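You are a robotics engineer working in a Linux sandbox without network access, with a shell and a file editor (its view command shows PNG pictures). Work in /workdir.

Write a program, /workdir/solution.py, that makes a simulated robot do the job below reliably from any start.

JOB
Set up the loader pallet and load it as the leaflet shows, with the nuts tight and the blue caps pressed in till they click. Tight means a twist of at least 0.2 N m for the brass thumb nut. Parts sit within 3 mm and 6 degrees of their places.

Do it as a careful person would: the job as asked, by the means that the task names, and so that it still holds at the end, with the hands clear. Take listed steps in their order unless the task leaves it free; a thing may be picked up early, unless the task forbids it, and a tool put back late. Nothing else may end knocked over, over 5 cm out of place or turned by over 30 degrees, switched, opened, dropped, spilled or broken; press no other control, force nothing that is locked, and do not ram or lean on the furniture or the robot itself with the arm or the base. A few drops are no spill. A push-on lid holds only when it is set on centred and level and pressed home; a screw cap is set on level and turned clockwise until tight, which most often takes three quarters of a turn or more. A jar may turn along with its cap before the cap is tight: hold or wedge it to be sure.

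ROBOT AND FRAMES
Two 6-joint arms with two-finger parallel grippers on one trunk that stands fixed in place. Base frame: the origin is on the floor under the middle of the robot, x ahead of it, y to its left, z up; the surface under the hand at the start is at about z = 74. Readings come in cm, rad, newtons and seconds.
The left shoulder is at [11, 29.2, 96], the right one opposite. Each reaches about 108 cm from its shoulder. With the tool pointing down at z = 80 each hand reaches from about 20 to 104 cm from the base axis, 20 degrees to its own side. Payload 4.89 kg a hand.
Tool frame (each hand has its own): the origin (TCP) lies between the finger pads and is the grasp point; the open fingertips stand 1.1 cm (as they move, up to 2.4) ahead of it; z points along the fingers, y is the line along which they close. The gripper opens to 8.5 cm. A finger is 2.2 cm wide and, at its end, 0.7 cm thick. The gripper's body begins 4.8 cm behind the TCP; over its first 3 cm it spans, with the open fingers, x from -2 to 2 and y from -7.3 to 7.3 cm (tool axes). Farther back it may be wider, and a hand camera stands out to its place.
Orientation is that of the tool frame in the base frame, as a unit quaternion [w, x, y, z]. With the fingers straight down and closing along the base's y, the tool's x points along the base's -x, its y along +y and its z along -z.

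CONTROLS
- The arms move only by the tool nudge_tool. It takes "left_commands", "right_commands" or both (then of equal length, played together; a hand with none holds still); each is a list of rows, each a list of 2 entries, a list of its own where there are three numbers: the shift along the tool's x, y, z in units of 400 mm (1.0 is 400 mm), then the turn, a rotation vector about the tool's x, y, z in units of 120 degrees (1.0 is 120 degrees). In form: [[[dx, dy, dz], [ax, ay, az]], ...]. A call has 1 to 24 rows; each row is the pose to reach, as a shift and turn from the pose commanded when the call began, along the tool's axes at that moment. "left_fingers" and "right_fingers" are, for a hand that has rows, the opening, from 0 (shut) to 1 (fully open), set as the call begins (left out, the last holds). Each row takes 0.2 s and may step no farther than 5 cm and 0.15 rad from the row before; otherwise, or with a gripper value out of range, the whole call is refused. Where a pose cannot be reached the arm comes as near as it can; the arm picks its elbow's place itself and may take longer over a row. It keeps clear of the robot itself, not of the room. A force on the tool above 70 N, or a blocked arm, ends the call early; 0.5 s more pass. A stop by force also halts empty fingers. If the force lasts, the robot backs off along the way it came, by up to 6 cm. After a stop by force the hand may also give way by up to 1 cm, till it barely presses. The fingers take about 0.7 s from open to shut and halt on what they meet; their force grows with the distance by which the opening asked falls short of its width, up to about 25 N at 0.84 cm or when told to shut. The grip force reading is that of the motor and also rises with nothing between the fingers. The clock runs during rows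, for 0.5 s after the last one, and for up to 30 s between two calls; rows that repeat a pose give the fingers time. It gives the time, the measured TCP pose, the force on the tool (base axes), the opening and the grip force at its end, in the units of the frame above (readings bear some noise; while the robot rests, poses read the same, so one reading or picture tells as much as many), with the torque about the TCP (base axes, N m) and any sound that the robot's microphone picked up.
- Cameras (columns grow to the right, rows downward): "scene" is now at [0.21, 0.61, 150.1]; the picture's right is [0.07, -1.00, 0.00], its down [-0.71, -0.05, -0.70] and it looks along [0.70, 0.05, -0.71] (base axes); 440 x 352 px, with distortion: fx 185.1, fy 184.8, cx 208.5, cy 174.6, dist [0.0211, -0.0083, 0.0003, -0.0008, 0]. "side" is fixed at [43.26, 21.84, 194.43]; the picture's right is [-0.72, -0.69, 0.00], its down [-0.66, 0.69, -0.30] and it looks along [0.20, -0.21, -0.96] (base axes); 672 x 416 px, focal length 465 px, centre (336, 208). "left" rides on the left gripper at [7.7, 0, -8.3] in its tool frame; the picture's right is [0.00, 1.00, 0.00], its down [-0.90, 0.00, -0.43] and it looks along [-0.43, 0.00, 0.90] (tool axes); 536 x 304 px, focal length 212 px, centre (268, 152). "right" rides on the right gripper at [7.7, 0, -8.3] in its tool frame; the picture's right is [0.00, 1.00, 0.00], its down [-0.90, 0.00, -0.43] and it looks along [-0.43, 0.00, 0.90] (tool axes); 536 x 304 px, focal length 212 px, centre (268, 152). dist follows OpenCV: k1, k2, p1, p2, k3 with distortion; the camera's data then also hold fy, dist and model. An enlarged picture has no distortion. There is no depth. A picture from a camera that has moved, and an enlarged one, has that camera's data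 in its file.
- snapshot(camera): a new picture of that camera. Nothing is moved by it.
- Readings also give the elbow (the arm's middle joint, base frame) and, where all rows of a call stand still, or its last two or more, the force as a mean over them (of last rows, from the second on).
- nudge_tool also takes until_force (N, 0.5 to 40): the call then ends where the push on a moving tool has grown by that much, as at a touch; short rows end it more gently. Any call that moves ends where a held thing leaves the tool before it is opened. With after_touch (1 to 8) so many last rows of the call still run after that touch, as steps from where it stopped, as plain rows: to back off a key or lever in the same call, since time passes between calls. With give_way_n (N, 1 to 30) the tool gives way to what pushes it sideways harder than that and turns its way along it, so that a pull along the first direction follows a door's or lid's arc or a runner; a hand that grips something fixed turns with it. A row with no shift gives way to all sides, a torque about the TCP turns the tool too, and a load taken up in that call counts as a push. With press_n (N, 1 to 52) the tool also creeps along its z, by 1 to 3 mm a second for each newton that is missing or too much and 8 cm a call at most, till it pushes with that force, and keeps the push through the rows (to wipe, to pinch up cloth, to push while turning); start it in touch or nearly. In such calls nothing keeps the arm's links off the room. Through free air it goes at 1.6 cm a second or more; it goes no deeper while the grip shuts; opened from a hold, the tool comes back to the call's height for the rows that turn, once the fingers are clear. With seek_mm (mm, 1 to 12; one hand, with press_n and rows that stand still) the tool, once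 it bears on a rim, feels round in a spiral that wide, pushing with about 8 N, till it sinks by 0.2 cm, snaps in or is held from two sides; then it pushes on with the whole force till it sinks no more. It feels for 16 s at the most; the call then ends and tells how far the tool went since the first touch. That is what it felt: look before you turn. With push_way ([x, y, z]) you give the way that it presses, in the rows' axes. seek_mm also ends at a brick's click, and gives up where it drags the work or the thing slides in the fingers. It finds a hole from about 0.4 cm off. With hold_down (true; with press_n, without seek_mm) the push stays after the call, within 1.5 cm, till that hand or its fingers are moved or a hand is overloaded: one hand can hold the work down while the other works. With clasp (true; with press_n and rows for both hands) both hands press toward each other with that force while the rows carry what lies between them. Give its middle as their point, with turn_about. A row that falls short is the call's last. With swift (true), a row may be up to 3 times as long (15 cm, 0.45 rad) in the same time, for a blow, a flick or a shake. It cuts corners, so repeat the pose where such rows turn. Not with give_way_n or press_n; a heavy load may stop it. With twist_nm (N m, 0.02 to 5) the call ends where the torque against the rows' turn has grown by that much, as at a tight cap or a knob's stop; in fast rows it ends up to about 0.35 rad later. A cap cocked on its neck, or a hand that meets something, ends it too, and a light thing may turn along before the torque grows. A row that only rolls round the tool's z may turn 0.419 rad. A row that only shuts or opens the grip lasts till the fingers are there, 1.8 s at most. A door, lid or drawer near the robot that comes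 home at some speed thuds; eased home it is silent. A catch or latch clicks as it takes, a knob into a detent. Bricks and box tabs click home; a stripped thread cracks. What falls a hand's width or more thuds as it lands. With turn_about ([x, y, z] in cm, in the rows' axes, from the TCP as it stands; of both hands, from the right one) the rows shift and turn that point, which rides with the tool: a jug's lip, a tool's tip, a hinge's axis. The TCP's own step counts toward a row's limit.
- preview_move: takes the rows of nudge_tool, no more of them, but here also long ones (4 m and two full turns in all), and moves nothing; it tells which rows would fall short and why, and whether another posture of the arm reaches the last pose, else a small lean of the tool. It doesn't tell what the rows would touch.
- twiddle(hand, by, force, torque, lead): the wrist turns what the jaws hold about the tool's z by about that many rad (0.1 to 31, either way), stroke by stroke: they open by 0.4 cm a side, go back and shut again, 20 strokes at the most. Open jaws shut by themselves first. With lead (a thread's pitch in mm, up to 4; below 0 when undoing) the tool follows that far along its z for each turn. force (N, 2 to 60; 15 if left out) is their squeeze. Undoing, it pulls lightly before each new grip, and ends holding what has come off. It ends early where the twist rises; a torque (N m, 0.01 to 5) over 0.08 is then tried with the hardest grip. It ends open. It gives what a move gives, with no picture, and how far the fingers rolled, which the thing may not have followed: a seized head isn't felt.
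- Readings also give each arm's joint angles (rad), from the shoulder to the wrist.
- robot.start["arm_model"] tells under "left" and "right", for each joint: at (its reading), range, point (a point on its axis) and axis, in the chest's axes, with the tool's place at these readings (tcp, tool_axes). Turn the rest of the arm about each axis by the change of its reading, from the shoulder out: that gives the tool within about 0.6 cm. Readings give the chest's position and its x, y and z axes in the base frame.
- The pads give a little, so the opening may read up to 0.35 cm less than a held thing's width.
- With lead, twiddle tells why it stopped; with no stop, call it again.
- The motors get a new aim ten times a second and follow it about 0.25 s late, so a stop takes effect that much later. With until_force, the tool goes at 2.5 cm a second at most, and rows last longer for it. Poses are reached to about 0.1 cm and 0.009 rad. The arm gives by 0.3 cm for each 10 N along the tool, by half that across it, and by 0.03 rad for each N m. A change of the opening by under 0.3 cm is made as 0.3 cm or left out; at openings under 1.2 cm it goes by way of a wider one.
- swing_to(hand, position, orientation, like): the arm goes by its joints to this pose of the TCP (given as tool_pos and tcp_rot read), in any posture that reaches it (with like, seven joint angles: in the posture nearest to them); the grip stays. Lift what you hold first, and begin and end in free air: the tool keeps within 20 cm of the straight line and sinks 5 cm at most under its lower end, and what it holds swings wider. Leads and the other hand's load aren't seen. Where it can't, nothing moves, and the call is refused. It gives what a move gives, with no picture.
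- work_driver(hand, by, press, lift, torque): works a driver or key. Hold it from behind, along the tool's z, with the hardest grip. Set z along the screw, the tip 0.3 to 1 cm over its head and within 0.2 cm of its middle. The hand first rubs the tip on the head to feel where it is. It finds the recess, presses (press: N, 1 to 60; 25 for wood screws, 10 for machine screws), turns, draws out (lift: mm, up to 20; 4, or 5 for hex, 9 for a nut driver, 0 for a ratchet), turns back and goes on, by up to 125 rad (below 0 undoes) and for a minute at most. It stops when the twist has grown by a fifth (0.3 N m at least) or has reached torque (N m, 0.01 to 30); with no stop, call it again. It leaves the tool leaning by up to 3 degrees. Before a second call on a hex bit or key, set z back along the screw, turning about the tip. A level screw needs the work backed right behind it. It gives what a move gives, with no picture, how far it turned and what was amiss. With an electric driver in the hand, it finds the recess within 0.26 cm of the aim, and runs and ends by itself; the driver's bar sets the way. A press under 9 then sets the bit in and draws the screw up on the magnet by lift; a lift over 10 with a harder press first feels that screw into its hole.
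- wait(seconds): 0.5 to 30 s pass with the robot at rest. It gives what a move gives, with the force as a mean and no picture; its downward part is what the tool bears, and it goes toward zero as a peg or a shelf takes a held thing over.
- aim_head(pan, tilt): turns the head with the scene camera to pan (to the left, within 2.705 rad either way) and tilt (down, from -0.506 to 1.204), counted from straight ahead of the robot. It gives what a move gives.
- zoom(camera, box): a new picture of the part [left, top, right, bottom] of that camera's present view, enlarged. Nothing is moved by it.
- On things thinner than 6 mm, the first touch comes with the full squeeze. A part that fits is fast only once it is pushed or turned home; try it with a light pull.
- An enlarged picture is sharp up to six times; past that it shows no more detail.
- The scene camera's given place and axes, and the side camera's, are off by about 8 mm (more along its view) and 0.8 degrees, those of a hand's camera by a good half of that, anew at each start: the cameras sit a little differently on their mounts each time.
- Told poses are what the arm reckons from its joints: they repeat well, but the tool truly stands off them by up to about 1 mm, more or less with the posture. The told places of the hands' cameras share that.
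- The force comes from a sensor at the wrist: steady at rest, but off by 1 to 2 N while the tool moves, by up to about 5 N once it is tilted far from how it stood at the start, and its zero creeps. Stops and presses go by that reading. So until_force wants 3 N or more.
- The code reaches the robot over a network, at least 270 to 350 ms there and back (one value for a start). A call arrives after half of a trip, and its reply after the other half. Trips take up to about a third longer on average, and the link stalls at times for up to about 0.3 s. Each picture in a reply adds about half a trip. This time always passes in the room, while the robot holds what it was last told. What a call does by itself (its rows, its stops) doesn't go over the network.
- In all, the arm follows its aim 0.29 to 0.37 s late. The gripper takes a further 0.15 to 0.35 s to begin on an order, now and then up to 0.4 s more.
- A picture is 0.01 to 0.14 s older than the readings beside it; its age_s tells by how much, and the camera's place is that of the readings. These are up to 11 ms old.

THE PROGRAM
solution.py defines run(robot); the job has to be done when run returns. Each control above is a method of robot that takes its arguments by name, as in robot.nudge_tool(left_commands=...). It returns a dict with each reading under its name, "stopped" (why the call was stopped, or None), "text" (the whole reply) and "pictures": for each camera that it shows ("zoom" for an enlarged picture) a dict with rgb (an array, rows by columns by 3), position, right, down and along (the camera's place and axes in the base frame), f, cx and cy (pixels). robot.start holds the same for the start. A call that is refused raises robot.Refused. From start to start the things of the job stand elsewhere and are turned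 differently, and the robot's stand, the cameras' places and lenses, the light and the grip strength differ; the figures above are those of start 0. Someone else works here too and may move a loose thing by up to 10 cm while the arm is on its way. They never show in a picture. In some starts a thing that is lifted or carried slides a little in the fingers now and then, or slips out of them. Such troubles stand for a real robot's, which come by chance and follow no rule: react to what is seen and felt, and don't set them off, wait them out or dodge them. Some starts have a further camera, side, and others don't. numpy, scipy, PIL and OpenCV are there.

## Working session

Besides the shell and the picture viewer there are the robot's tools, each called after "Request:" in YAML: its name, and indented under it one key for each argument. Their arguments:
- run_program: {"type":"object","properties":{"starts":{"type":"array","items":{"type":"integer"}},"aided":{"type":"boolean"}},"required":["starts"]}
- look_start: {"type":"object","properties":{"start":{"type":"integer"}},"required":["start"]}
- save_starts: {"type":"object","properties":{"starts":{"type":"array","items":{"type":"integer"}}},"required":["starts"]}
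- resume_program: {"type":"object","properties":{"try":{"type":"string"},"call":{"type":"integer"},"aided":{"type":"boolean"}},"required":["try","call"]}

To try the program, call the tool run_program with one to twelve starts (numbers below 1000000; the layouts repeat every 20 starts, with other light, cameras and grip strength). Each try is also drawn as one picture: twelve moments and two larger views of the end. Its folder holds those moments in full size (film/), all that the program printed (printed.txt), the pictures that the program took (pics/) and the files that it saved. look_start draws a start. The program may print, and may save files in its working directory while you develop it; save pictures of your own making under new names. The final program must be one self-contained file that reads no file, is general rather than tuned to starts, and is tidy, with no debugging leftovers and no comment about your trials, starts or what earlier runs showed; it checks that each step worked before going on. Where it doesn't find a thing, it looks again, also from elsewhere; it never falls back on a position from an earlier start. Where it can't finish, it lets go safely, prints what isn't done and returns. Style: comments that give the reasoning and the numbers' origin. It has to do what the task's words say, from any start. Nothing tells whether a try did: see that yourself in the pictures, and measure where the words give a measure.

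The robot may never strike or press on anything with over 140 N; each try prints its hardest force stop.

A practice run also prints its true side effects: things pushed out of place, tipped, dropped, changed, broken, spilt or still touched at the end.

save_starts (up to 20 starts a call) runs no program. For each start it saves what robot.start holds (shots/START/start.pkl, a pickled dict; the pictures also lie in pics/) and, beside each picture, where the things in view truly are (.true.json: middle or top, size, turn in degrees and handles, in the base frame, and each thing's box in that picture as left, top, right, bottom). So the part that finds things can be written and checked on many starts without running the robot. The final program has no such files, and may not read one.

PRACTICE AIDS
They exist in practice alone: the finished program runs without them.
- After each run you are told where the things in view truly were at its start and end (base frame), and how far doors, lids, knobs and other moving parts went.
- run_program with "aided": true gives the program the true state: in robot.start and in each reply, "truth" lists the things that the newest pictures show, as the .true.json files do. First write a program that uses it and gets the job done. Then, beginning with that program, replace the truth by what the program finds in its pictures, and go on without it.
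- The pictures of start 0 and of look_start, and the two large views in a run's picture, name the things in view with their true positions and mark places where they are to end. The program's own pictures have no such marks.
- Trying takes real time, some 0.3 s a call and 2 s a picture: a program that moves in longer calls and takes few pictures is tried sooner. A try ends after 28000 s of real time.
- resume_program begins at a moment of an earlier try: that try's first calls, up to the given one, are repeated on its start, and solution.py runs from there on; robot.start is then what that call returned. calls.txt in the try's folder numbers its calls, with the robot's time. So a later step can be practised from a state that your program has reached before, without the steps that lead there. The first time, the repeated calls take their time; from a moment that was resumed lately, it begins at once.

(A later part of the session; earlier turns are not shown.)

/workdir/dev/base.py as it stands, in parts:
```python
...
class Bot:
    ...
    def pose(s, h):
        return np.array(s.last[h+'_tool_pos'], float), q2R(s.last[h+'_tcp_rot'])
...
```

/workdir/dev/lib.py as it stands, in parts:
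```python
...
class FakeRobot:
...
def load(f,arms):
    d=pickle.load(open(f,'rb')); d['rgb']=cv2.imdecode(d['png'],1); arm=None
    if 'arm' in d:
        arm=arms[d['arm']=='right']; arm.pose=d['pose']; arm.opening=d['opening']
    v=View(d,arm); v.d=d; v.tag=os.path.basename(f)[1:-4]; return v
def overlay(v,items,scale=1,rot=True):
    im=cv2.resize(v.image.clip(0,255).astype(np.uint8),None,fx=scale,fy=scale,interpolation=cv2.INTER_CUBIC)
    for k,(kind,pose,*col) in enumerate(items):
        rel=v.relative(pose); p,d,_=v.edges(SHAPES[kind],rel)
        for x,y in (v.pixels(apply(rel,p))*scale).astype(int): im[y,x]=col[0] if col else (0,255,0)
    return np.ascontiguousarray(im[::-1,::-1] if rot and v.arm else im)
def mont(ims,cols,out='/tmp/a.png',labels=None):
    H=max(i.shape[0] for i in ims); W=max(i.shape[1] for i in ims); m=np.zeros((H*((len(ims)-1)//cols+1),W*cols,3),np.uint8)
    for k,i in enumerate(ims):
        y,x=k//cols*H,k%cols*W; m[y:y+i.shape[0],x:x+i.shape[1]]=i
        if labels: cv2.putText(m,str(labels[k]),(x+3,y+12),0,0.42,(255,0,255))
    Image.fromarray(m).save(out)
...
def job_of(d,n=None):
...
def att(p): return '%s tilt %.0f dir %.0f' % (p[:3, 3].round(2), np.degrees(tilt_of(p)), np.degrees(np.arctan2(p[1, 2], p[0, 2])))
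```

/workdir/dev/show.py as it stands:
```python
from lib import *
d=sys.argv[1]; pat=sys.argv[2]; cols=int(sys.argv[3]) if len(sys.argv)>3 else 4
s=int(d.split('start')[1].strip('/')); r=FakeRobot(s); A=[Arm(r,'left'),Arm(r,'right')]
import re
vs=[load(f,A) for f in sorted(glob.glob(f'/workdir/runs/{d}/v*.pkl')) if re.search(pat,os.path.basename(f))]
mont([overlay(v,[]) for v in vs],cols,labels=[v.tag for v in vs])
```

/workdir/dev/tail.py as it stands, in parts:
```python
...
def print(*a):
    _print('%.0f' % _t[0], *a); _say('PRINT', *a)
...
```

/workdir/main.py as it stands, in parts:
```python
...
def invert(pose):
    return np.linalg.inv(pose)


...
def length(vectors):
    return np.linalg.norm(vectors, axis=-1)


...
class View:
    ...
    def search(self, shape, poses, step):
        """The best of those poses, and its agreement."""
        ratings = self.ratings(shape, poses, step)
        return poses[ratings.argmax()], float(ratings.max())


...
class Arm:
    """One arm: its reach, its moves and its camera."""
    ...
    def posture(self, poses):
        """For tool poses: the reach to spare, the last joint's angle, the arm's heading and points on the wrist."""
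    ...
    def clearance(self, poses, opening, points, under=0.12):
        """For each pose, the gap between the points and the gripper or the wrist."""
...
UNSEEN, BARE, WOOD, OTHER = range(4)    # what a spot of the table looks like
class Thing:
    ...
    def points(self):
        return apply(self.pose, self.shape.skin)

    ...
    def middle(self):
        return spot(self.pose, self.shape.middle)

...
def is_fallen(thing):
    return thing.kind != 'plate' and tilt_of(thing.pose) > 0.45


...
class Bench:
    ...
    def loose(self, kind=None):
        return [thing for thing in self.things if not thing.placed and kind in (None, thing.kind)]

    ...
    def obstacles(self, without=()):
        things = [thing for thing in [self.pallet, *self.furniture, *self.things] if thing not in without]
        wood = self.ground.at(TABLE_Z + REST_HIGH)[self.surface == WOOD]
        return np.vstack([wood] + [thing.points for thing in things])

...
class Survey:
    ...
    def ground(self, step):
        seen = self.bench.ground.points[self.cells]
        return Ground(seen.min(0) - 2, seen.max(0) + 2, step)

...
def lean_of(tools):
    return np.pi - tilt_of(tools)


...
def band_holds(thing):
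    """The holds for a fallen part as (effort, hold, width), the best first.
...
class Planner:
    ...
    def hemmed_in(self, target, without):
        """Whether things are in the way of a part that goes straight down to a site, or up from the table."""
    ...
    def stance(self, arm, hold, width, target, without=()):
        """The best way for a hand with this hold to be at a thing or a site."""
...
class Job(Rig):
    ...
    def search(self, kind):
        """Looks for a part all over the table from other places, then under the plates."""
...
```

```bash
cd /workdir; for s in 3 5 6; do echo == $s; grep '#' runs/016_start$s/moves.txt | grep -v 'STEP' | cut -c6-150 | sed 's/ bbb.*//'; done; cat > dev/t24.py <<'E'
from lib import *
import re
# overlays of identify results
ims=[];labs=[]
for arg in sys.argv[1:]:
    d,kind=arg.split(':'); s=int(d.split('start')[1]); r=FakeRobot(s); A=[Arm(r,'left'),Arm(r,'right')]
    for l in open(f'/workdir/runs/{d}/moves.txt'):
        m=re.search(r'IDENT (\d+)_examine (\w+) at \[(.*?)\]',l)
        if m and m[2]==kind:
            for n in (0,1):
                v=load(f'/workdir/runs/{d}/v%03d_examine.pkl'%(int(m[1])+n),A)
                ims.append(cv2.resize(overlay(v,[]),None,fx=.6,fy=.6,interpolation=cv2.INTER_AREA)); labs.append(d[-6:]+' '+v.tag[:3])
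mont(ims,4,labels=labs)
E
cd dev; python3 t24.py 016_start0:marker 016_start1:marker 016_start2:marker 016_start3:marker 016_start5:marker 016_start6:marker
```

```text
== 3
PICK hub right cost 0.00 [ 78.37 -51.26  74.  ] tilt 0 dir 118 lean 0 width 3.2
DROP hub [ 76.35 -40.36  84.74] tilt 51 dir -57
PRINT a hub has left the fingers
IDENT 042_examine hub at [ 75.62 -39.55  77.6 ] -> [ 75.63 -39.53  73.99] tilt 0 dir 143 score 0.80 cpu 6
PRINT RESULT hub upright after 3
PICK cap right cost 0.00 [ 64.07 -30.59  74.  ] tilt 0 dir -157 lean 0 width 1.4
DROP cap [ 65.8  -31.53  83.99] tilt 53 dir -164
PRINT a cap has left the fingers
STRAY 048_look cap [ 73.63 -35.77  75.18] 0.79
IDENT 049_examine cap at [ 73.63 -35.77  75.18] -> [ 74.58 -35.81  74.76] tilt 63 dir -168 score 0.56 cpu 5
PICK hub right cost 0.00 [ 75.62 -39.52  74.  ] tilt 0 dir 143 lean 0 width 3.2
REST hub ('[ 85.3  -45.44  74.  ] tilt 0 dir 0', 'lean 0 cost 0.00') cpu 0
HOLD 052_set_aside hub [ 0.02  0.01  0.   -0.   -0.    0.  ] [0.66 0.66]
PICK cap right cost 1.83 [ 74.58 -35.81  74.81] tilt 63 dir -168 lean 28 width 3.0
REST cap ('[ 58.9  -32.24  74.  ] tilt 0 dir 0', 'lean 35 cost 0.00') cpu 1
HOLD 054_set_aside cap [ 0.06  0.01  0.   -0.   -0.   -0.  ] [0.66 0.76]
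PRINT RESULT cap upright after 7
PICK marker right cost 0.00 [ 62.82 -46.8   74.  ] tilt 0 dir 3 lean 0 width 0.4
DROP marker [ 65.12 -37.53  83.61] tilt 31 dir -105
PRINT a marker has left the fingers
STRAY 057_look marker [ 62.95 -40.9   75.6 ] 0.57
IDENT 058_examine marker at [ 62.95 -40.9   75.6 ] -> [ 62.06 -43.88  75.16] tilt 88 dir 74 score 0.68 cpu 9
PRINT RESULT marker no way to take [ 62.06 -43.88  75.18] tilt 90 dir 74
PICK nut left cost 0.00 [59.18 29.34 74.  ] tilt 0 dir -40 lean 0 width 2.7
PRINT a nut was missed by the fingers
IDENT 063_examine nut at [64.2  22.61 74.8 ] -> [64.26 22.67 74.07] tilt 1 dir 101 score 0.70 cpu 6
PICK nut left cost 0.00 [64.26 22.68 74.  ] tilt 0 dir 101 lean 0 width 2.7
PRINT a nut has left the fingers
IDENT 068_examine nut at [64.06 22.95 74.8 ] -> [64.08 22.96 74.02] tilt 0 dir -107 score 0.69 cpu 7
PRINT RESULT nut upright after 5
PICK spacer left cost 0.00 [67.96 17.93 74.  ] tilt 0 dir 1 lean 0 width 2.0
DROP spacer [71.37 20.66 84.53] tilt 52 dir 166
PRINT a spacer has left the fingers
STRAY 072_look spacer [64.92 20.42 74.8 ] 0.30
IDENT 073_examine spacer at [64.92 20.42 74.8 ] -> [65.58 19.86 75.05] tilt 90 dir 131 score 0.48 cpu 6
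PICK nut left cost 1.32 [64.08 22.95 74.  ] tilt 0 dir -107 lean 0 width 2.7
REST nut ('[63.7  34.96 74.  ] tilt 0 dir 0', 'lean 0 cost 0.00') cpu 0
HOLD 076_set_aside nut [ 0.02 -0.    0.    0.   -0.    0.  ] [0.83 0.84]
PICK spacer left cost 2.39 [65.58 19.86 74.99] tilt 90 dir 131 lean 48 width 2.0
REST spacer ('[ 65.93 -32.05  74.34] tilt 20 dir -50', 'lean 23 cost 0.39') cpu 1
HOLD 078_set_aside spacer [ 0.04 -0.04  0.    0.    0.    0.  ] [0.38 0.41]
IDENT 081_examine spacer at [ 66.15 -32.03  74.75] -> [ 66.14 -32.05  74.04] tilt 1 dir -155 score 0.83 cpu 6
PRINT RESULT spacer upright after 8
PICK blank left cost 0.00 [70.45 27.01 74.  ] tilt 0 dir 173 lean 0 width 3.3
DROP blank [68.72 30.76 84.43] tilt 44 dir -96
PRINT a blank has left the fingers
STRAY 089_look blank [67.46 39.47 76.68] 0.65
IDENT 090_examine blank at [67.46 39.47 76.68] -> [67.98 36.51 78.6 ] tilt 114 dir 98 score 0.66 cpu 4
PICK blank left cost 1.43 [67.98 36.51 78.49] tilt 114 dir 98 lean 41 width 6.7
REST blank ('[70.57 25.65 74.78] tilt 20 dir 134', 'lean 53 cost 0.05') cpu 0
HOLD 093_set_aside blank [ 0.06 -0.02  0.   -0.    0.    0.  ] [0.51 0.56]
IDENT 096_examine blank at [71.57 25.01 77.65] -> [71.6  24.97 73.98] tilt 0 dir -157 score 0.72 cpu 6
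PRINT RESULT blank upright after 6
== 5
PICK spacer left cost 0.00 [90.57 24.7  74.  ] tilt 0 dir -38 lean 0 width 2.0
DROP spacer [88.52 25.02 83.64] tilt 42 dir 65
PRINT a spacer has left the fingers
IDENT 042_examine spacer at [85.29 18.83 74.75] -> [85.29 18.85 74.04] tilt 1 dir -175 score 0.79 cpu 6
PRINT RESULT spacer upright after 3
PICK nut left cost 0.00 [97.58 37.37 74.  ] tilt 0 dir 46 lean 11 width 2.7
DROP nut [94.14 36.81 83.75] tilt 49 dir 154
PRINT a nut has left the fingers
IDENT 047_examine nut at [96.24 35.91 74.8 ] -> [96.23 35.86 74.04] tilt 0 dir 150 score 0.68 cpu 7
PRINT RESULT nut upright after 3
PICK hub right cost 0.00 [ 87.95 -32.1   74.  ] tilt 0 dir 55 lean 0 width 3.2
DROP hub [ 71.21 -30.22  84.59] tilt 43 dir 13
PRINT a hub has left the fingers
PRINT RESULT hub not found
PICK marker right cost 0.03 [ 82.77 -24.03  74.  ] tilt 0 dir -72 lean 0 width 0.4
DROP marker [ 79.02 -15.42  83.96] tilt 54 dir -51
PRINT a marker has left the fingers
PRINT RESULT marker not found
PICK blank left cost 0.00 [77.96 24.15 74.  ] tilt 0 dir -150 lean 0 width 3.3
DROP blank [79.44 25.46 84.63] tilt 50 dir -167
PRINT a blank has left the fingers
IDENT 074_examine blank at [80.78 26.66 77.65] -> [80.76 26.68 73.92] tilt 0 dir -149 score 0.82 cpu 6
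PRINT RESULT blank upright after 3
PICK cap right cost 0.00 [ 72.58 -44.82  74.  ] tilt 0 dir -132 lean 0 width 1.4
DROP cap [ 75.35 -41.91  84.09] tilt 54 dir -144
PRINT a cap has left the fingers
STRAY 078_look cap [ 83.9  -41.62  75.18] 0.85
IDENT 079_examine cap at [ 83.9  -41.62  75.18] -> [ 84.83 -42.3   75.86] tilt 118 dir 144 score 0.64 cpu 6
PICK cap right cost 3.09 [ 84.83 -42.3   75.95] tilt 118 dir 144 lean 55 width 3.0
PRINT a cap is not where the fingers went down
IDENT 084_examine cap at [ 84.28 -41.9   75.45] -> [ 84.81 -42.3   75.87] tilt 118 dir 144 score 0.65 cpu 6
PICK cap right cost 3.48 [ 84.81 -42.3   75.95] tilt 118 dir 144 lean 55 width 3.0
PRINT a cap is not where the fingers went down
IDENT 089_examine cap at [ 84.26 -41.91  75.45] -> [ 84.82 -42.32  75.9 ] tilt 118 dir 144 score 0.63 cpu 6
PICK cap right cost 3.91 [ 84.82 -42.32  75.95] tilt 118 dir 144 lean 55 width 3.0
PRINT a cap is not where the fingers went down
IDENT 094_examine cap at [ 84.37 -41.93  75.45] -> [ 84.84 -42.29  75.9 ] tilt 118 dir 144 score 0.61 cpu 4
PICK cap right cost 4.35 [ 84.84 -42.29  75.96] tilt 118 dir 144 lean 55 width 3.0
PRINT a cap is not where the fingers went down
IDENT 099_examine cap at [ 84.26 -41.9   75.45] -> [ 84.82 -42.32  75.9 ] tilt 118 dir 144 score 0.65 cpu 6
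PICK cap right cost 4.78 [ 84.82 -42.32  75.95] tilt 118 dir 144 lean 55 width 3.0
PRINT a cap is not where the fingers went down
PRINT RESULT cap too long
== 6
PICK nut left cost 0.00 [83.08 27.09 74.  ] tilt 0 dir 120 lean 0 width 2.7
DROP nut [76.08 33.84 83.64] tilt 42 dir -12
PRINT a nut has left the fingers
IDENT 042_examine nut at [74.85 34.08 74.8 ] -> [74.83 34.1  73.92] tilt 2 dir 4 score 0.71 cpu 6
PRINT RESULT nut upright after 3
PICK spacer left cost 0.00 [93.25 24.1  74.  ] tilt 0 dir -115 lean 0 width 2.0
DROP spacer [92.44 27.18 84.95] tilt 54 dir 160
PRINT a spacer has left the fingers
IDENT 047_examine spacer at [88.01 28.28 74.75] -> [88.   28.28 73.94] tilt 1 dir 62 score 0.82 cpu 5
PRINT RESULT spacer upright after 3
PICK marker right cost 0.04 [ 66.67 -43.57  74.  ] tilt 0 dir -80 lean 0 width 0.4
DROP marker [ 69.92 -45.98  83.97] tilt 51 dir 89
PRINT a marker has left the fingers
IDENT 052_examine marker at [ 69.78 -33.04  76.9 ] -> [ 69.38 -34.63  77.34] tilt 76 dir 57 score 0.30 cpu 8
PRINT RESULT marker upright after 3
PICK hub right cost 0.00 [ 86.88 -31.06  74.  ] tilt 0 dir -8 lean 0 width 3.2
DROP hub [ 79.85 -31.92  84.69] tilt 50 dir -77
PRINT a hub has left the fingers
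STRAY 056_look hub [ 82.61 -32.72  76.64] 0.24
IDENT 057_examine hub at [ 82.61 -32.72  76.64] -> [ 79.58 -31.62  76.09] tilt 69 dir -23 score 0.57 cpu 6
PICK hub right cost 0.69 [ 79.58 -31.62  76.15] tilt 69 dir -23 lean 34 width 6.6
REST hub ('[81.13 26.53 74.  ] tilt 0 dir 0', 'lean 35 cost 0.27') cpu 7
HOLD 060_set_aside hub [ 0.04 -0.04  0.14 -0.51 -0.5  -0.  ] [0.46 0.79]
PRINT RESULT hub upright after 5
PICK blank left cost 0.00 [83.17 43.41 74.  ] tilt 0 dir -156 lean 0 width 3.3
DROP blank [77.88 42.53 84.61] tilt 46 dir 73
PRINT a blank has left the fingers
STRAY 071_look blank [75.62 36.53 76.68] 0.73
IDENT 072_examine blank at [75.62 36.53 76.68] -> [76.72 39.68 77.2 ] tilt 89 dir -109 score 0.60 cpu 5
PICK blank left cost 0.99 [76.72 39.68 77.35] tilt 90 dir -109 lean 34 width 6.7
REST blank ('[96.73 23.52 74.39] tilt 10 dir 90', 'lean 47 cost 0.10') cpu 11
HOLD 075_set_aside blank [ 0.14  0.01  0.    0.   -0.    0.  ] [0.42 0.7 ]
IDENT 078_examine blank at [96.72 23.76 77.65] -> [96.72 23.75 73.96] tilt 0 dir -155 score 0.72 cpu 5
PRINT RESULT blank upright after 6
PICK cap right cost 0.00 [ 81.52 -44.64  74.  ] tilt 0 dir -18 lean 0 width 1.4
DROP cap [ 75.48 -48.21  83.63] tilt 48 dir 26
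PRINT a cap has left the fingers
IDENT 087_examine cap at [ 59.99 -42.76  75.45] -> [ 57.93 -42.77  74.86] tilt 66 dir -14 score 0.73 cpu 5
PICK cap right cost 0.70 [ 57.93 -42.77  74.89] tilt 66 dir -14 lean 28 width 3.0
REST cap ('[66.73 27.73 74.  ] tilt 0 dir 0', 'lean 38 cost 0.30') cpu 9
HOLD 090_set_aside cap [ 0.08 -0.03  0.    0.   -0.   -0.  ] [0.54 0.7 ]
PRINT RESULT cap upright after 5
```

View /tmp/a.png

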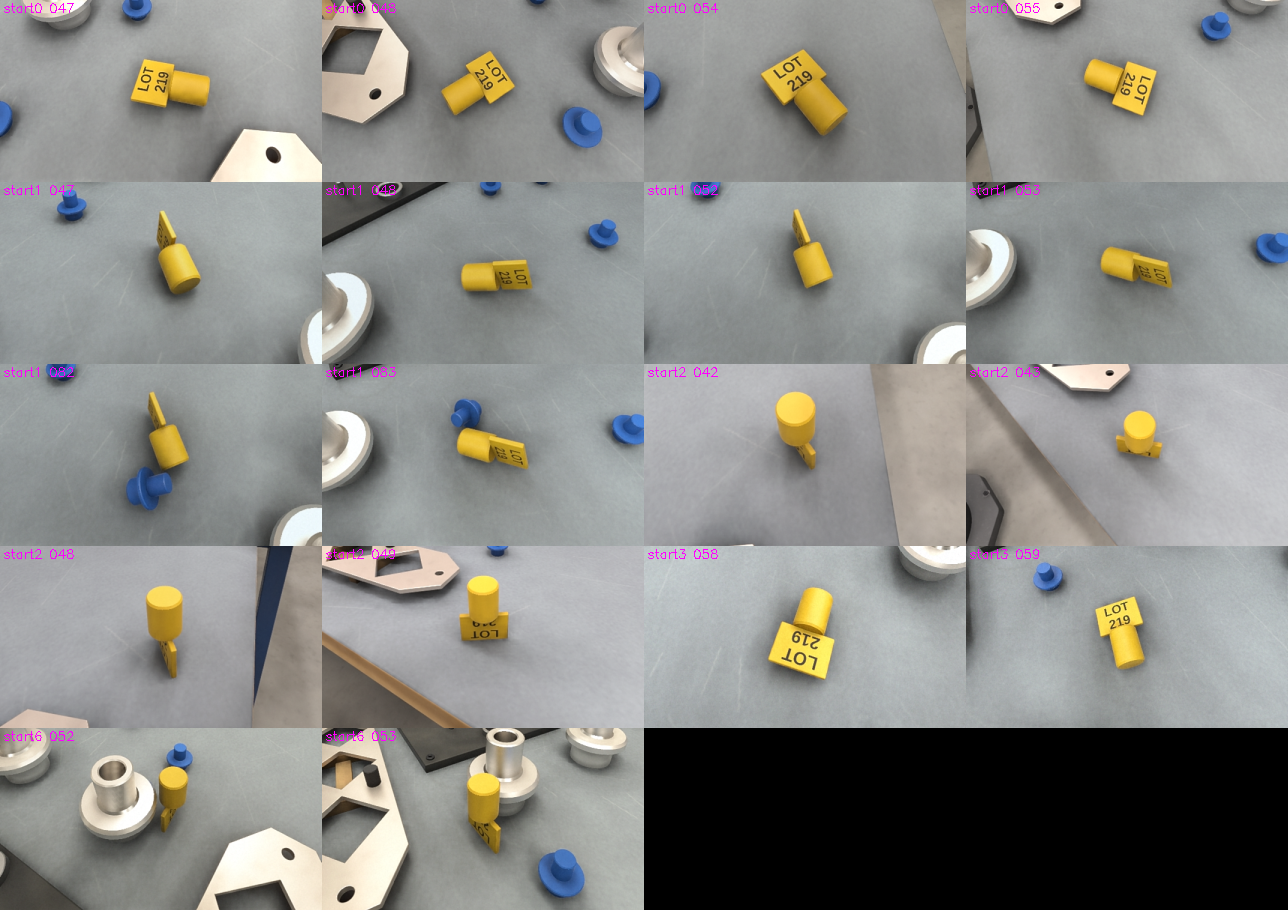

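```bash
cd /workdir/dev; ls ../runs/016_start5 | grep '^v0[5-8]' | tr '\n' ' '; python3 show.py 016_start5 'v0(51|53|55|57|59|62|64|66|77|79|80|81)' 3; grep -n "feel" ../runs/016_start5/moves.txt | tail -3 | cut -c1-330; cp /tmp/a.png /tmp/b.png; python3 show.py 016_start0 'v0(49|50|51|65|66|68|69|71|74)' 3
```

```text
v050_look.pkl v051_look.pkl v052_look.pkl v053_look.pkl v054_look.pkl v055_look.pkl v056_look.pkl v057_look.pkl v058_look.pkl v059_look.pkl v060_pick.pkl v061_look.pkl v062_look.pkl v063_look.pkl v064_look.pkl v065_look.pkl v066_look.pkl v067_look.pkl v068_look.pkl v069_look.pkl v070_look.pkl v071_pick.pkl v072_look.pkl v073_look.pkl v074_examine.pkl v075_examine.pkl v076_pick.pkl v077_look.pkl v078_look.pkl v079_examine.pkl v080_examine.pkl v081_pick.pkl v082_look.pkl v083_look.pkl v084_examine.pkl v085_examine.pkl v086_pick.pkl v087_look.pkl v088_look.pkl v089_examine.pkl 173:587.9 r feel<pick rows 18 op None {'until_force': 4.0} -> [83.03, -41.52, 81.27] err [0.4, -0.81, 4.78] roll 2.75 lean 56 F [-1.6, 0.2, -0.2] Mz 0.11 w 3.94 stopped in row 15 (right hand): the arm was blocked (forearm on something outside); the commanded pose is now  the right forearm leant on something, up to 77 N | hardest
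184:624.4 r feel<pick rows 18 op None {'until_force': 4.0} -> [83.01, -41.58, 81.27] err [0.37, -0.88, 4.78] roll 2.76 lean 56 F [-1.0, 0.3, 0.1] Mz 0.05 w 4.02 stopped in row 15 (right hand): the arm was blocked (forearm on something outside); the commanded pose is now  the right forearm leant on something, up to 78 N | hardest
195:664.3 r feel<pick rows 18 op None {'until_force': 4.0} -> [82.7, -40.71, 77.88] err [0.07, 0.0, 1.39] roll 2.74 lean 55 F [-1.5, 0.0, 0.8] Mz 0.14 w 3.94 stopped in row 18 (right hand): the arm was blocked (forearm on something outside); the commanded pose is now  the right forearm leant on something, up to 45 N | hardest pr
```

View /tmp/b.png

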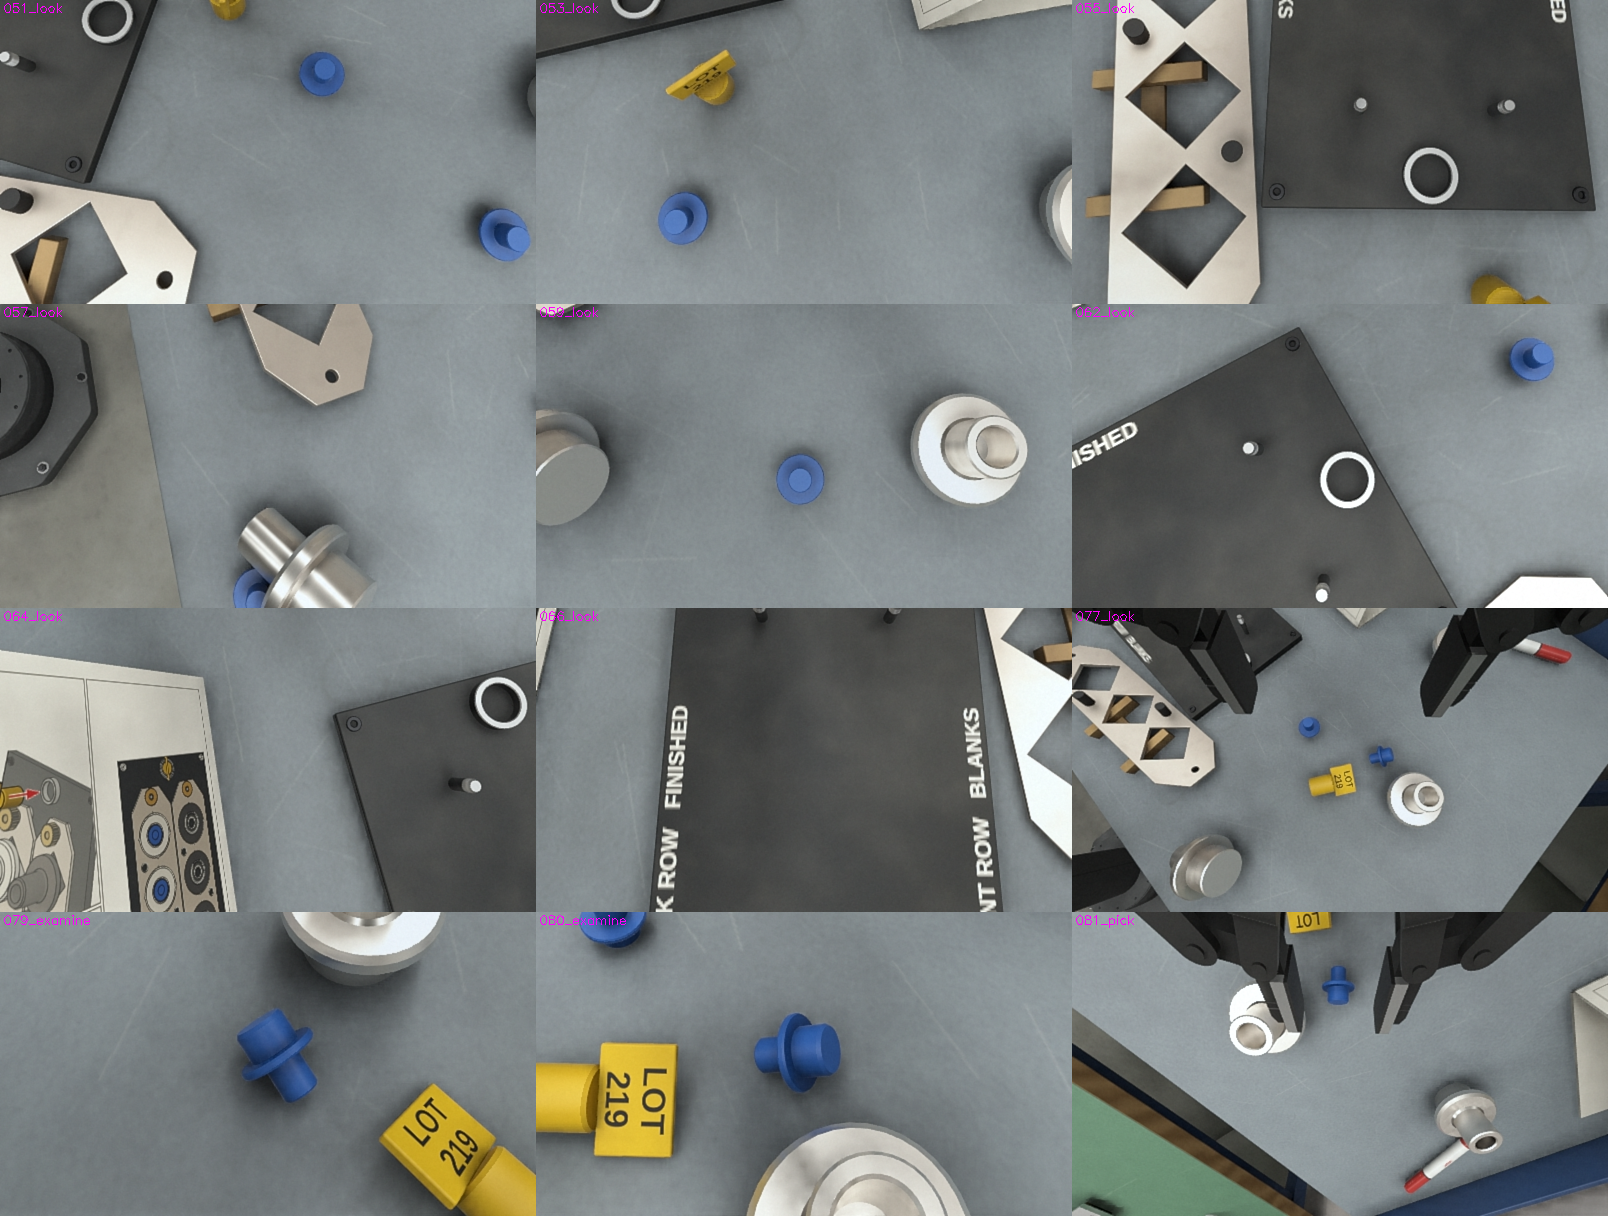

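View /tmp/a.png

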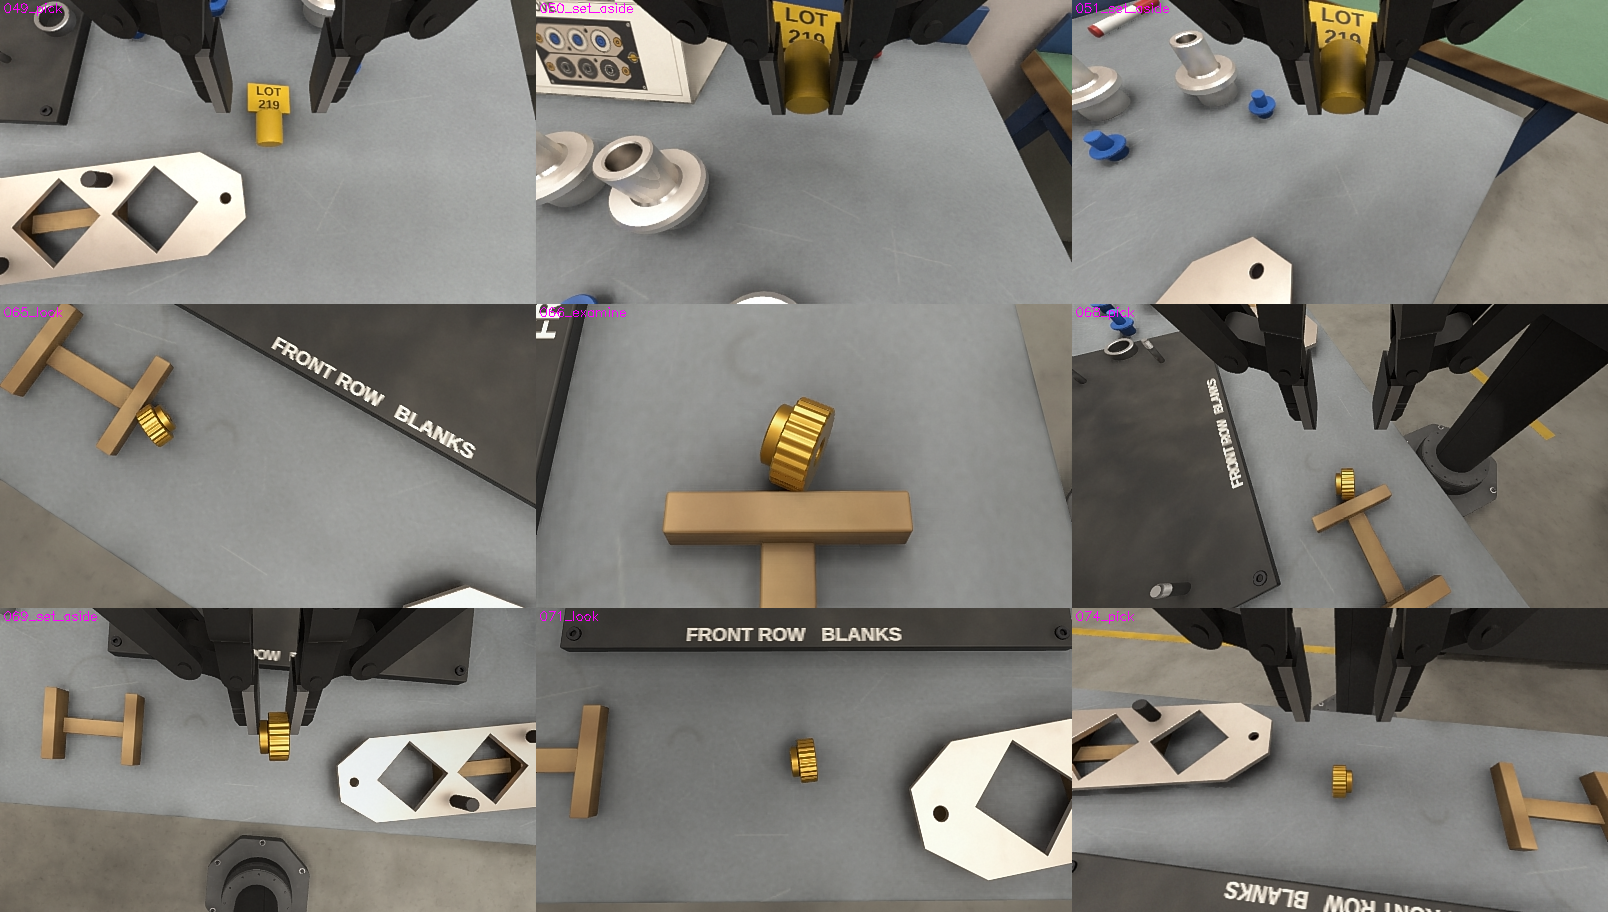

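```bash
cd /workdir/dev; ls ../runs/016_start0/state* ../runs/016_start3/state* ../runs/016_start2/state*| xargs -n1 basename | tr '\n' ' '; cat > t25.py <<'E'
from lib import *
for d,n,kind in (('016_start0',56,'marker'),('016_start3',60,'marker'),('016_start0',74,'nut'),('016_start0',80,'nut'),('016_start2',60,'nut'),('016_start5',81,'cap')):
    J=job_of(d,n); B,P=J.bench,J.planner
    t=[x for x in B.loose(kind) if is_fallen(x)][0]
    H=band_holds(t); print(d,n,kind,att(t.pose),len(H))
    for e,h,w in H[:9]:
        tool=t.pose@invert(h); line='  effort %.2f w %.1f lean %.0f camside %.1f'%(e,w,np.degrees(lean_of(tool)),tool[2,0])
        for a in J.arms:
            sp,roll,_,j=a.posture(tool)
            line+=' | %s spare %.0f roll %.1f jz %s clear %.2f %s'%(a.name[0],sp,roll,j[:,2].round(0),a.clearance(tool[None],w+1,B.obstacles([t]))[0],'%.2f'%P.stance(a,h,w,t).cost)
        print(line)
    print('  hemmed',P.hemmed_in(t,[t]))
a=J.arms[1]; print(a.upper,a.fore,a.offset,a.link,a.hand,a.shoulder); print(J.robot.start['arm_model']['right']['range'])
E
python3 t25.py
```

```text
state039.pk state040.pk state044.pk state045.pk state049.pk state050.pk state051.pk state052.pk state056.pk state057.pk state061.pk state062.pk state063.pk state064.pk state068.pk state069.pk state070.pk state074.pk state075.pk state076.pk state080.pk state081.pk state085.pk state086.pk state087.pk state091.pk state092.pk state093.pk state097.pk state098.pk state108.pk state039.pk state040.pk state050.pk state051.pk state055.pk state056.pk state060.pk state061.pk state065.pk state066.pk state070.pk state071.pk state072.pk state076.pk state077.pk state081.pk state082.pk state083.pk state087.pk state039.pk state040.pk state044.pk state045.pk state051.pk state052.pk state053.pk state054.pk state055.pk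 state056.pk state060.pk state061.pk state065.pk state066.pk state070.pk state071.pk state075.pk state076.pk state077.pk state078.pk state079.pk state083.pk state084.pk state092.pk state093.pk state094.pk state098.pk 016_start0 56 marker [ 62.02 -43.7   75.18] tilt 90 dir -50 30
  effort 1.20 w 2.4 lean 34 camside 0.6 | l spare -28 roll -0.0 jz [ 97. 102. 102.] clear 0.36 inf | r spare 23 roll -0.4 jz [ 97. 102. 102.] clear 0.36 inf
  effort 1.20 w 2.4 lean 34 camside -0.6 | l spare -28 roll 3.1 jz [ 97. 102. 102.] clear 0.36 inf | r spare 23 roll 2.7 jz [ 97. 102. 102.] clear 0.36 inf
  effort 1.21 w 2.4 lean 28 camside -0.5 | l spare -25 roll 3.1 jz [ 98. 103. 103.] clear 0.36 inf | r spare 26 roll 2.7 jz [ 98. 103. 103.] clear 0.36 inf
  effort 1.21 w 2.4 lean 28 camside 0.5 | l spare -25 roll -0.0 jz [ 98. 103. 103.] clear 0.36 inf | r spare 26 roll -0.4 jz [ 98. 103. 103.] clear 0.36 inf
  effort 1.25 w 2.4 lean 21 camside -0.4 | l spare -22 roll 3.1 jz [100. 103. 103.] clear 0.36 inf | r spare 28 roll 2.7 jz [100. 103. 103.] clear 0.36 inf
  effort 1.30 w 2.4 lean 41 camside -0.7 | l spare -31 roll 3.1 jz [ 95. 102. 102.] clear 0.36 inf | r spare 21 roll 2.8 jz [ 95. 101. 101.] clear 0.36 inf
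  effort 1.30 w 2.4 lean 41 camside 0.7 | l spare -31 roll -0.0 jz [ 95. 102. 102.] clear 0.36 inf | r spare 21 roll -0.4 jz [ 95. 101. 101.] clear 0.36 inf
  effort 1.34 w 2.4 lean 48 camside 0.7 | l spare -34 roll -0.0 jz [ 93. 100. 100.] clear 0.36 inf | r spare 18 roll -0.3 jz [ 93. 100. 100.] clear 0.36 inf
  effort 1.46 w 2.4 lean 55 camside 0.8 | l spare -36 roll -0.0 jz [91. 99. 99.] clear 0.36 inf | r spare 16 roll -0.3 jz [91. 99. 99.] clear 0.36 inf
  hemmed False
016_start3 60 marker [ 62.06 -43.88  75.18] tilt 90 dir 74 30
  effort 1.20 w 2.4 lean 34 camside -0.6 | l spare -1 roll -1.0 jz [97. 94. 94.] clear 0.31 inf | r spare 31 roll -1.9 jz [97. 99. 99.] clear 0.31 inf
  effort 1.20 w 2.4 lean 34 camside 0.6 | l spare -1 roll 2.1 jz [97. 94. 94.] clear 0.31 inf | r spare 31 roll 1.2 jz [97. 99. 99.] clear 0.31 inf
  effort 1.21 w 2.4 lean 28 camside 0.5 | l spare -3 roll 2.1 jz [98. 96. 96.] clear 0.35 inf | r spare 32 roll 1.3 jz [ 98. 100. 100.] clear 0.35 inf
  effort 1.21 w 2.4 lean 28 camside -0.5 | l spare -3 roll -1.0 jz [98. 96. 96.] clear 0.35 inf | r spare 32 roll -1.8 jz [ 98. 100. 100.] clear 0.35 inf
  effort 1.25 w 2.4 lean 21 camside -0.4 | l spare -4 roll -1.0 jz [100.  98.  98.] clear 0.29 inf | r spare 33 roll -1.8 jz [100. 100. 100.] clear 0.29 inf
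  effort 1.30 w 2.4 lean 41 camside -0.7 | l spare -0 roll -1.0 jz [95. 92. 92.] clear 0.35 inf | r spare 30 roll -2.0 jz [95. 98. 98.] clear 0.35 inf
  effort 1.30 w 2.4 lean 41 camside 0.7 | l spare -0 roll 2.1 jz [95. 92. 92.] clear 0.35 inf | r spare 30 roll 1.2 jz [95. 98. 98.] clear 0.35 inf
  effort 1.34 w 2.4 lean 48 camside 0.7 | l spare 1 roll 2.1 jz [93. 89. 89.] clear 0.31 inf | r spare 28 roll 1.1 jz [93. 96. 96.] clear 0.31 inf
  effort 1.40 w 2.4 lean 55 camside 0.8 | l spare 1 roll 2.2 jz [90. 86. 86.] clear 0.29 inf | r spare 27 roll 1.0 jz [90. 95. 95.] clear 0.29 inf
  hemmed False
016_start0 74 nut [60.6   1.18 75.36] tilt 90 dir -84 62
  effort 1.11 w 2.7 lean 28 camside -0.5 | l spare 14 roll 2.3 jz [ 98. 102. 102.] clear 0.57 inf | r spare 29 roll 1.4 jz [98. 98. 98.] clear 0.57 inf
  effort 1.11 w 2.7 lean 28 camside 0.5 | l spare 14 roll -0.8 jz [ 98. 102. 102.] clear 0.57 inf | r spare 29 roll -1.8 jz [98. 98. 98.] clear 0.57 inf
  effort 1.12 w 2.7 lean 34 camside -0.6 | l spare 12 roll 2.4 jz [ 97. 101. 101.] clear 0.57 inf | r spare 30 roll 1.4 jz [97. 96. 96.] clear 0.57 inf
  effort 1.12 w 2.7 lean 34 camside 0.6 | l spare 12 roll -0.7 jz [ 97. 101. 101.] clear 0.57 inf | r spare 30 roll -1.7 jz [97. 96. 96.] clear 0.57 inf
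  effort 1.13 w 2.7 lean 21 camside -0.4 | l spare 16 roll 2.3 jz [100. 102. 102.] clear 0.57 inf | r spare 28 roll 1.3 jz [100.  99.  99.] clear 0.57 inf
  effort 1.14 w 2.7 lean 21 camside 0.4 | l spare 16 roll -0.9 jz [100. 102. 102.] clear 0.57 inf | r spare 28 roll -1.8 jz [100.  99.  99.] clear 0.57 inf
  effort 1.17 w 2.7 lean 48 camside 0.7 | l spare 7 roll -0.6 jz [93. 99. 99.] clear 0.58 inf | r spare 31 roll -1.6 jz [93. 92. 92.] clear 0.58 inf
  effort 1.19 w 2.7 lean 41 camside -0.7 | l spare 9 roll 2.5 jz [ 95. 100. 100.] clear -0.06 inf | r spare 31 roll 1.5 jz [95. 94. 94.] clear -0.06 inf
  effort 1.19 w 2.7 lean 41 camside 0.7 | l spare 9 roll -0.7 jz [ 95. 100. 100.] clear 0.57 inf | r spare 31 roll -1.7 jz [95. 94. 94.] clear 0.57 inf
  hemmed False
016_start0 80 nut [101.15 -37.    75.36] tilt 90 dir 156 62
  effort 1.11 w 2.7 lean 28 camside 0.5 | l spare -20 roll -3.0 jz [98. 94. 94.] clear 0.26 inf | r spare 7 roll 2.8 jz [98. 94. 94.] clear 0.26 inf
  effort 1.11 w 2.7 lean 28 camside -0.5 | l spare -20 roll 0.2 jz [98. 94. 94.] clear -1.32 inf | r spare 7 roll -0.3 jz [98. 94. 94.] clear -1.32 inf
  effort 1.12 w 2.7 lean 34 camside -0.6 | l spare -18 roll 0.2 jz [97. 91. 91.] clear -1.95 inf | r spare 9 roll -0.3 jz [97. 91. 91.] clear -1.95 inf
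  effort 1.12 w 2.7 lean 34 camside 0.6 | l spare -18 roll -3.0 jz [97. 91. 91.] clear -0.72 inf | r spare 9 roll 2.8 jz [97. 91. 91.] clear -0.72 inf
  effort 1.13 w 2.7 lean 21 camside -0.4 | l spare -22 roll 0.2 jz [100.  96.  96.] clear -0.45 inf | r spare 6 roll -0.3 jz [100.  96.  96.] clear -0.45 inf
  effort 1.14 w 2.7 lean 21 camside 0.4 | l spare -22 roll -3.0 jz [100.  96.  96.] clear 0.36 inf | r spare 6 roll 2.8 jz [100.  96.  96.] clear 0.36 inf
  effort 1.17 w 2.7 lean 48 camside 0.7 | l spare -16 roll -3.0 jz [93. 85. 85.] clear -1.81 inf | r spare 11 roll 2.9 jz [93. 86. 86.] clear -2.09 inf
  effort 1.19 w 2.7 lean 41 camside 0.7 | l spare -17 roll -3.0 jz [95. 89. 89.] clear -1.43 inf | r spare 10 roll 2.8 jz [95. 89. 89.] clear -1.43 inf
  effort 1.19 w 2.7 lean 41 camside -0.7 | l spare -17 roll 0.1 jz [95. 89. 89.] clear -2.19 inf | r spare 10 roll -0.3 jz [95. 89. 89.] clear -2.19 inf
  hemmed False
016_start2 60 nut [67.81 40.52 74.77] tilt 53 dir -104 30
  effort 0.59 w 2.7 lean 21 camside -0.4 | l spare 32 roll 1.3 jz [99. 99. 99.] clear -0.22 inf | r spare -2 roll 0.6 jz [99. 97. 97.] clear -0.22 inf
  effort 0.59 w 2.7 lean 21 camside 0.4 | l spare 32 roll -1.9 jz [99. 99. 99.] clear -0.22 inf | r spare -2 roll -2.6 jz [99. 97. 97.] clear -0.22 inf
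  effort 0.63 w 2.7 lean 14 camside 0.2 | l spare 32 roll -1.9 jz [100. 100. 100.] clear -0.22 inf | r spare -4 roll -2.6 jz [100.  98.  98.] clear -0.22 inf
  effort 0.63 w 2.7 lean 14 camside -0.2 | l spare 32 roll 1.2 jz [100. 100. 100.] clear -0.22 inf | r spare -4 roll 0.6 jz [100.  98.  98.] clear -0.22 inf
  effort 0.64 w 2.7 lean 41 camside 0.7 | l spare 32 roll -1.8 jz [95. 94. 94.] clear -0.29 inf | r spare 3 roll -2.6 jz [95. 89. 89.] clear -0.29 inf
  effort 0.64 w 2.7 lean 41 camside -0.7 | l spare 32 roll 1.4 jz [95. 94. 94.] clear -0.29 inf | r spare 3 roll 0.5 jz [95. 89. 89.] clear -0.29 inf
  effort 0.65 w 2.7 lean 28 camside -0.5 | l spare 32 roll 1.3 jz [98. 97. 97.] clear -0.23 inf | r spare 0 roll 0.5 jz [98. 94. 94.] clear -0.23 inf
  effort 0.65 w 2.7 lean 28 camside 0.5 | l spare 32 roll -1.8 jz [98. 97. 97.] clear -0.23 inf | r spare 0 roll -2.6 jz [98. 94. 94.] clear -0.23 inf
  effort 0.68 w 2.7 lean 34 camside -0.6 | l spare 32 roll 1.3 jz [97. 96. 96.] clear -0.20 inf | r spare 2 roll 0.5 jz [97. 92. 92.] clear -0.20 inf
  hemmed False
016_start5 81 cap [ 84.83 -42.3   75.95] tilt 118 dir 144 30
  effort 1.61 w 3.0 lean 55 camside 0.8 | l spare -6 roll -3.1 jz [90. 82. 82.] clear -1.36 inf | r spare 26 roll 2.7 jz [90. 83. 83.] clear 0.39 1.49
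  effort 3.64 w 3.0 lean 34 camside -0.6 | l spare -10 roll 0.1 jz [97. 91. 91.] clear 0.17 inf | r spare 24 roll -0.5 jz [97. 92. 92.] clear 0.17 inf
  effort 3.64 w 3.0 lean 34 camside 0.6 | l spare -10 roll -3.1 jz [97. 91. 91.] clear 0.17 inf | r spare 24 roll 2.7 jz [97. 92. 92.] clear 0.17 inf
  effort 3.65 w 3.0 lean 28 camside -0.5 | l spare -12 roll 0.1 jz [99. 94. 94.] clear 0.11 inf | r spare 23 roll -0.5 jz [99. 94. 94.] clear 0.11 inf
  effort 3.65 w 3.0 lean 28 camside 0.5 | l spare -12 roll -3.1 jz [98. 94. 94.] clear 0.21 inf | r spare 23 roll 2.6 jz [98. 94. 94.] clear 0.21 1.84
  effort 3.66 w 3.0 lean 21 camside -0.4 | l spare -14 roll 0.1 jz [100.  96.  96.] clear 0.20 inf | r spare 21 roll -0.5 jz [100.  97.  97.] clear 0.20 inf
  effort 3.66 w 3.0 lean 21 camside 0.4 | l spare -14 roll -3.1 jz [100.  96.  96.] clear 0.33 inf | r spare 21 roll 2.6 jz [100.  96.  96.] clear 0.33 1.60
  effort 3.67 w 3.0 lean 14 camside 0.2 | l spare -16 roll -3.1 jz [100.  98.  98.] clear 0.24 inf | r spare 19 roll 2.6 jz [100.  98.  98.] clear 0.24 1.77
  effort 3.67 w 3.0 lean 14 camside -0.2 | l spare -16 roll 0.1 jz [100.  98.  98.] clear 0.24 inf | r spare 19 roll -0.5 jz [100.  98.  98.] clear 0.24 1.75
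  hemmed False
42.4964982150797 39.202920131080305 13.401458999999997 9.992572999999998 24.198742999999997 [  5.99 -42.    96.  ]
[[-2.96706, 2.96706], [-1.65806, 1.95477], [0.0, 0.0], [0.03491, 2.86234], [-1.15192, 4.76475], [-2.96706, 2.96706], [-3.05433, 3.05433]]
```

View /workdir/runs/016_start5/film.png

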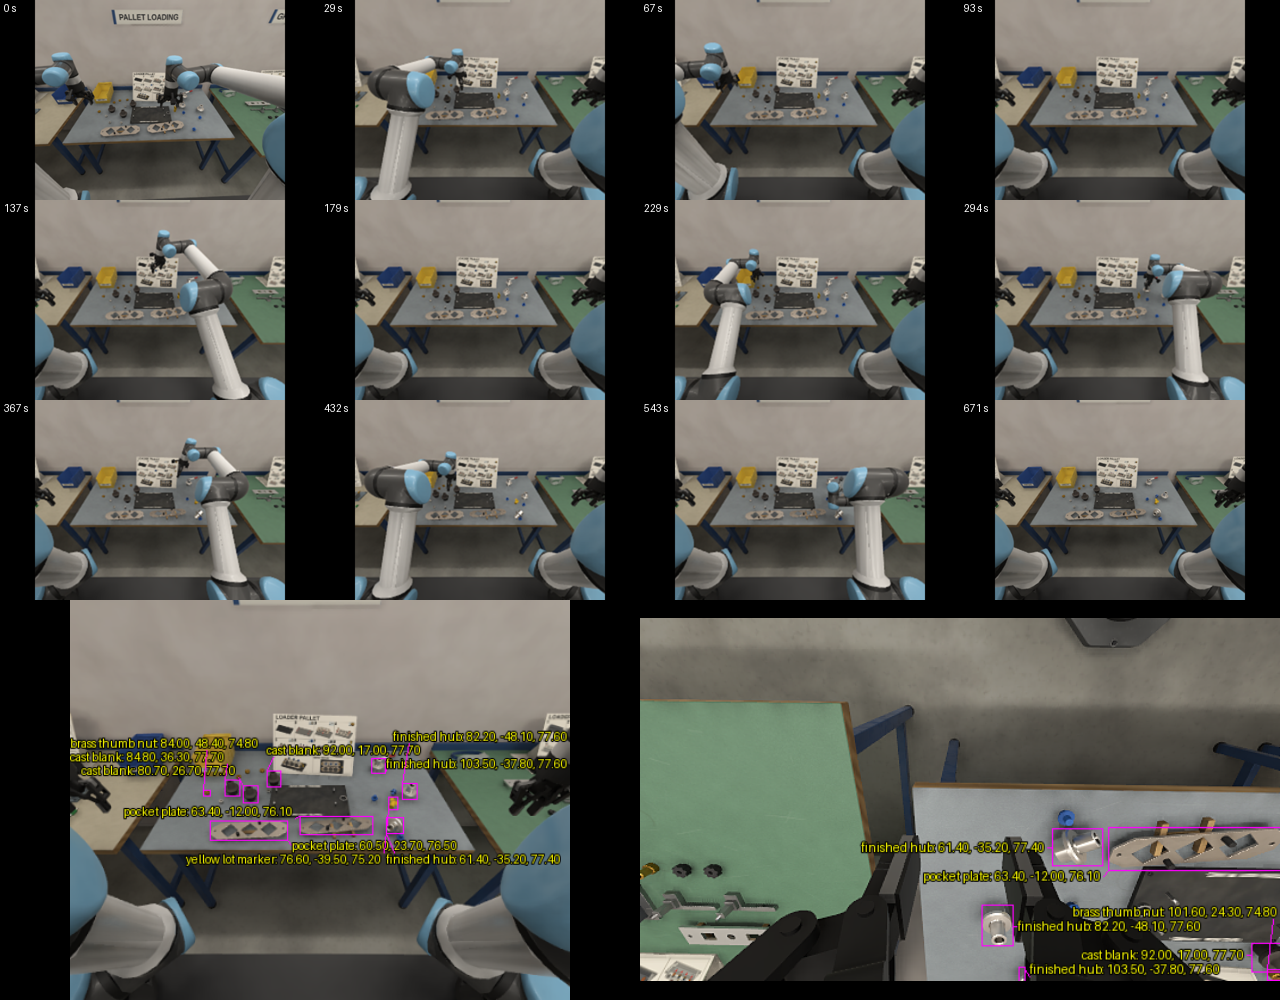

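```bash
cd /workdir/dev; cat > t26.py <<'E'
from lib import *
import re
ims=[];labs=[]
for d,n,kind in (('016_start1',63,'blank'),('016_start3',90,'blank'),('016_start6',57,'hub'),('016_start6',72,'blank'),('016_start2',68,'spacer'),('016_start3',73,'spacer')):
    J=job_of(d,n+2); t=[x for x in J.bench.loose(kind) if is_fallen(x)][0]
    for k in (0,1):
        v=load(f'/workdir/runs/{d}/v%03d_examine.pkl'%(n+k),J.arms); ims.append(overlay(v,[(kind,t.pose)])); labs.append(v.tag)
mont(ims,3,labels=labs)
for d,n,kind in (('016_start0',56,'marker'),('016_start3',60,'marker'),('016_start0',74,'nut'),('016_start0',80,'nut'),('016_start2',60,'nut')):
    J=job_of(d,n); B=J.bench; t=[x for x in B.loose(kind) if is_fallen(x)][0]
    w=B.ground.points[B.surface==WOOD]; print(d,n,len(w),(length(w-t.middle[:2])<5).sum())
E
python3 t26.py
```

```text
016_start0 56 254 7
016_start3 60 111 6
016_start0 74 265 2
016_start0 80 270 6
016_start2 60 154 9
```

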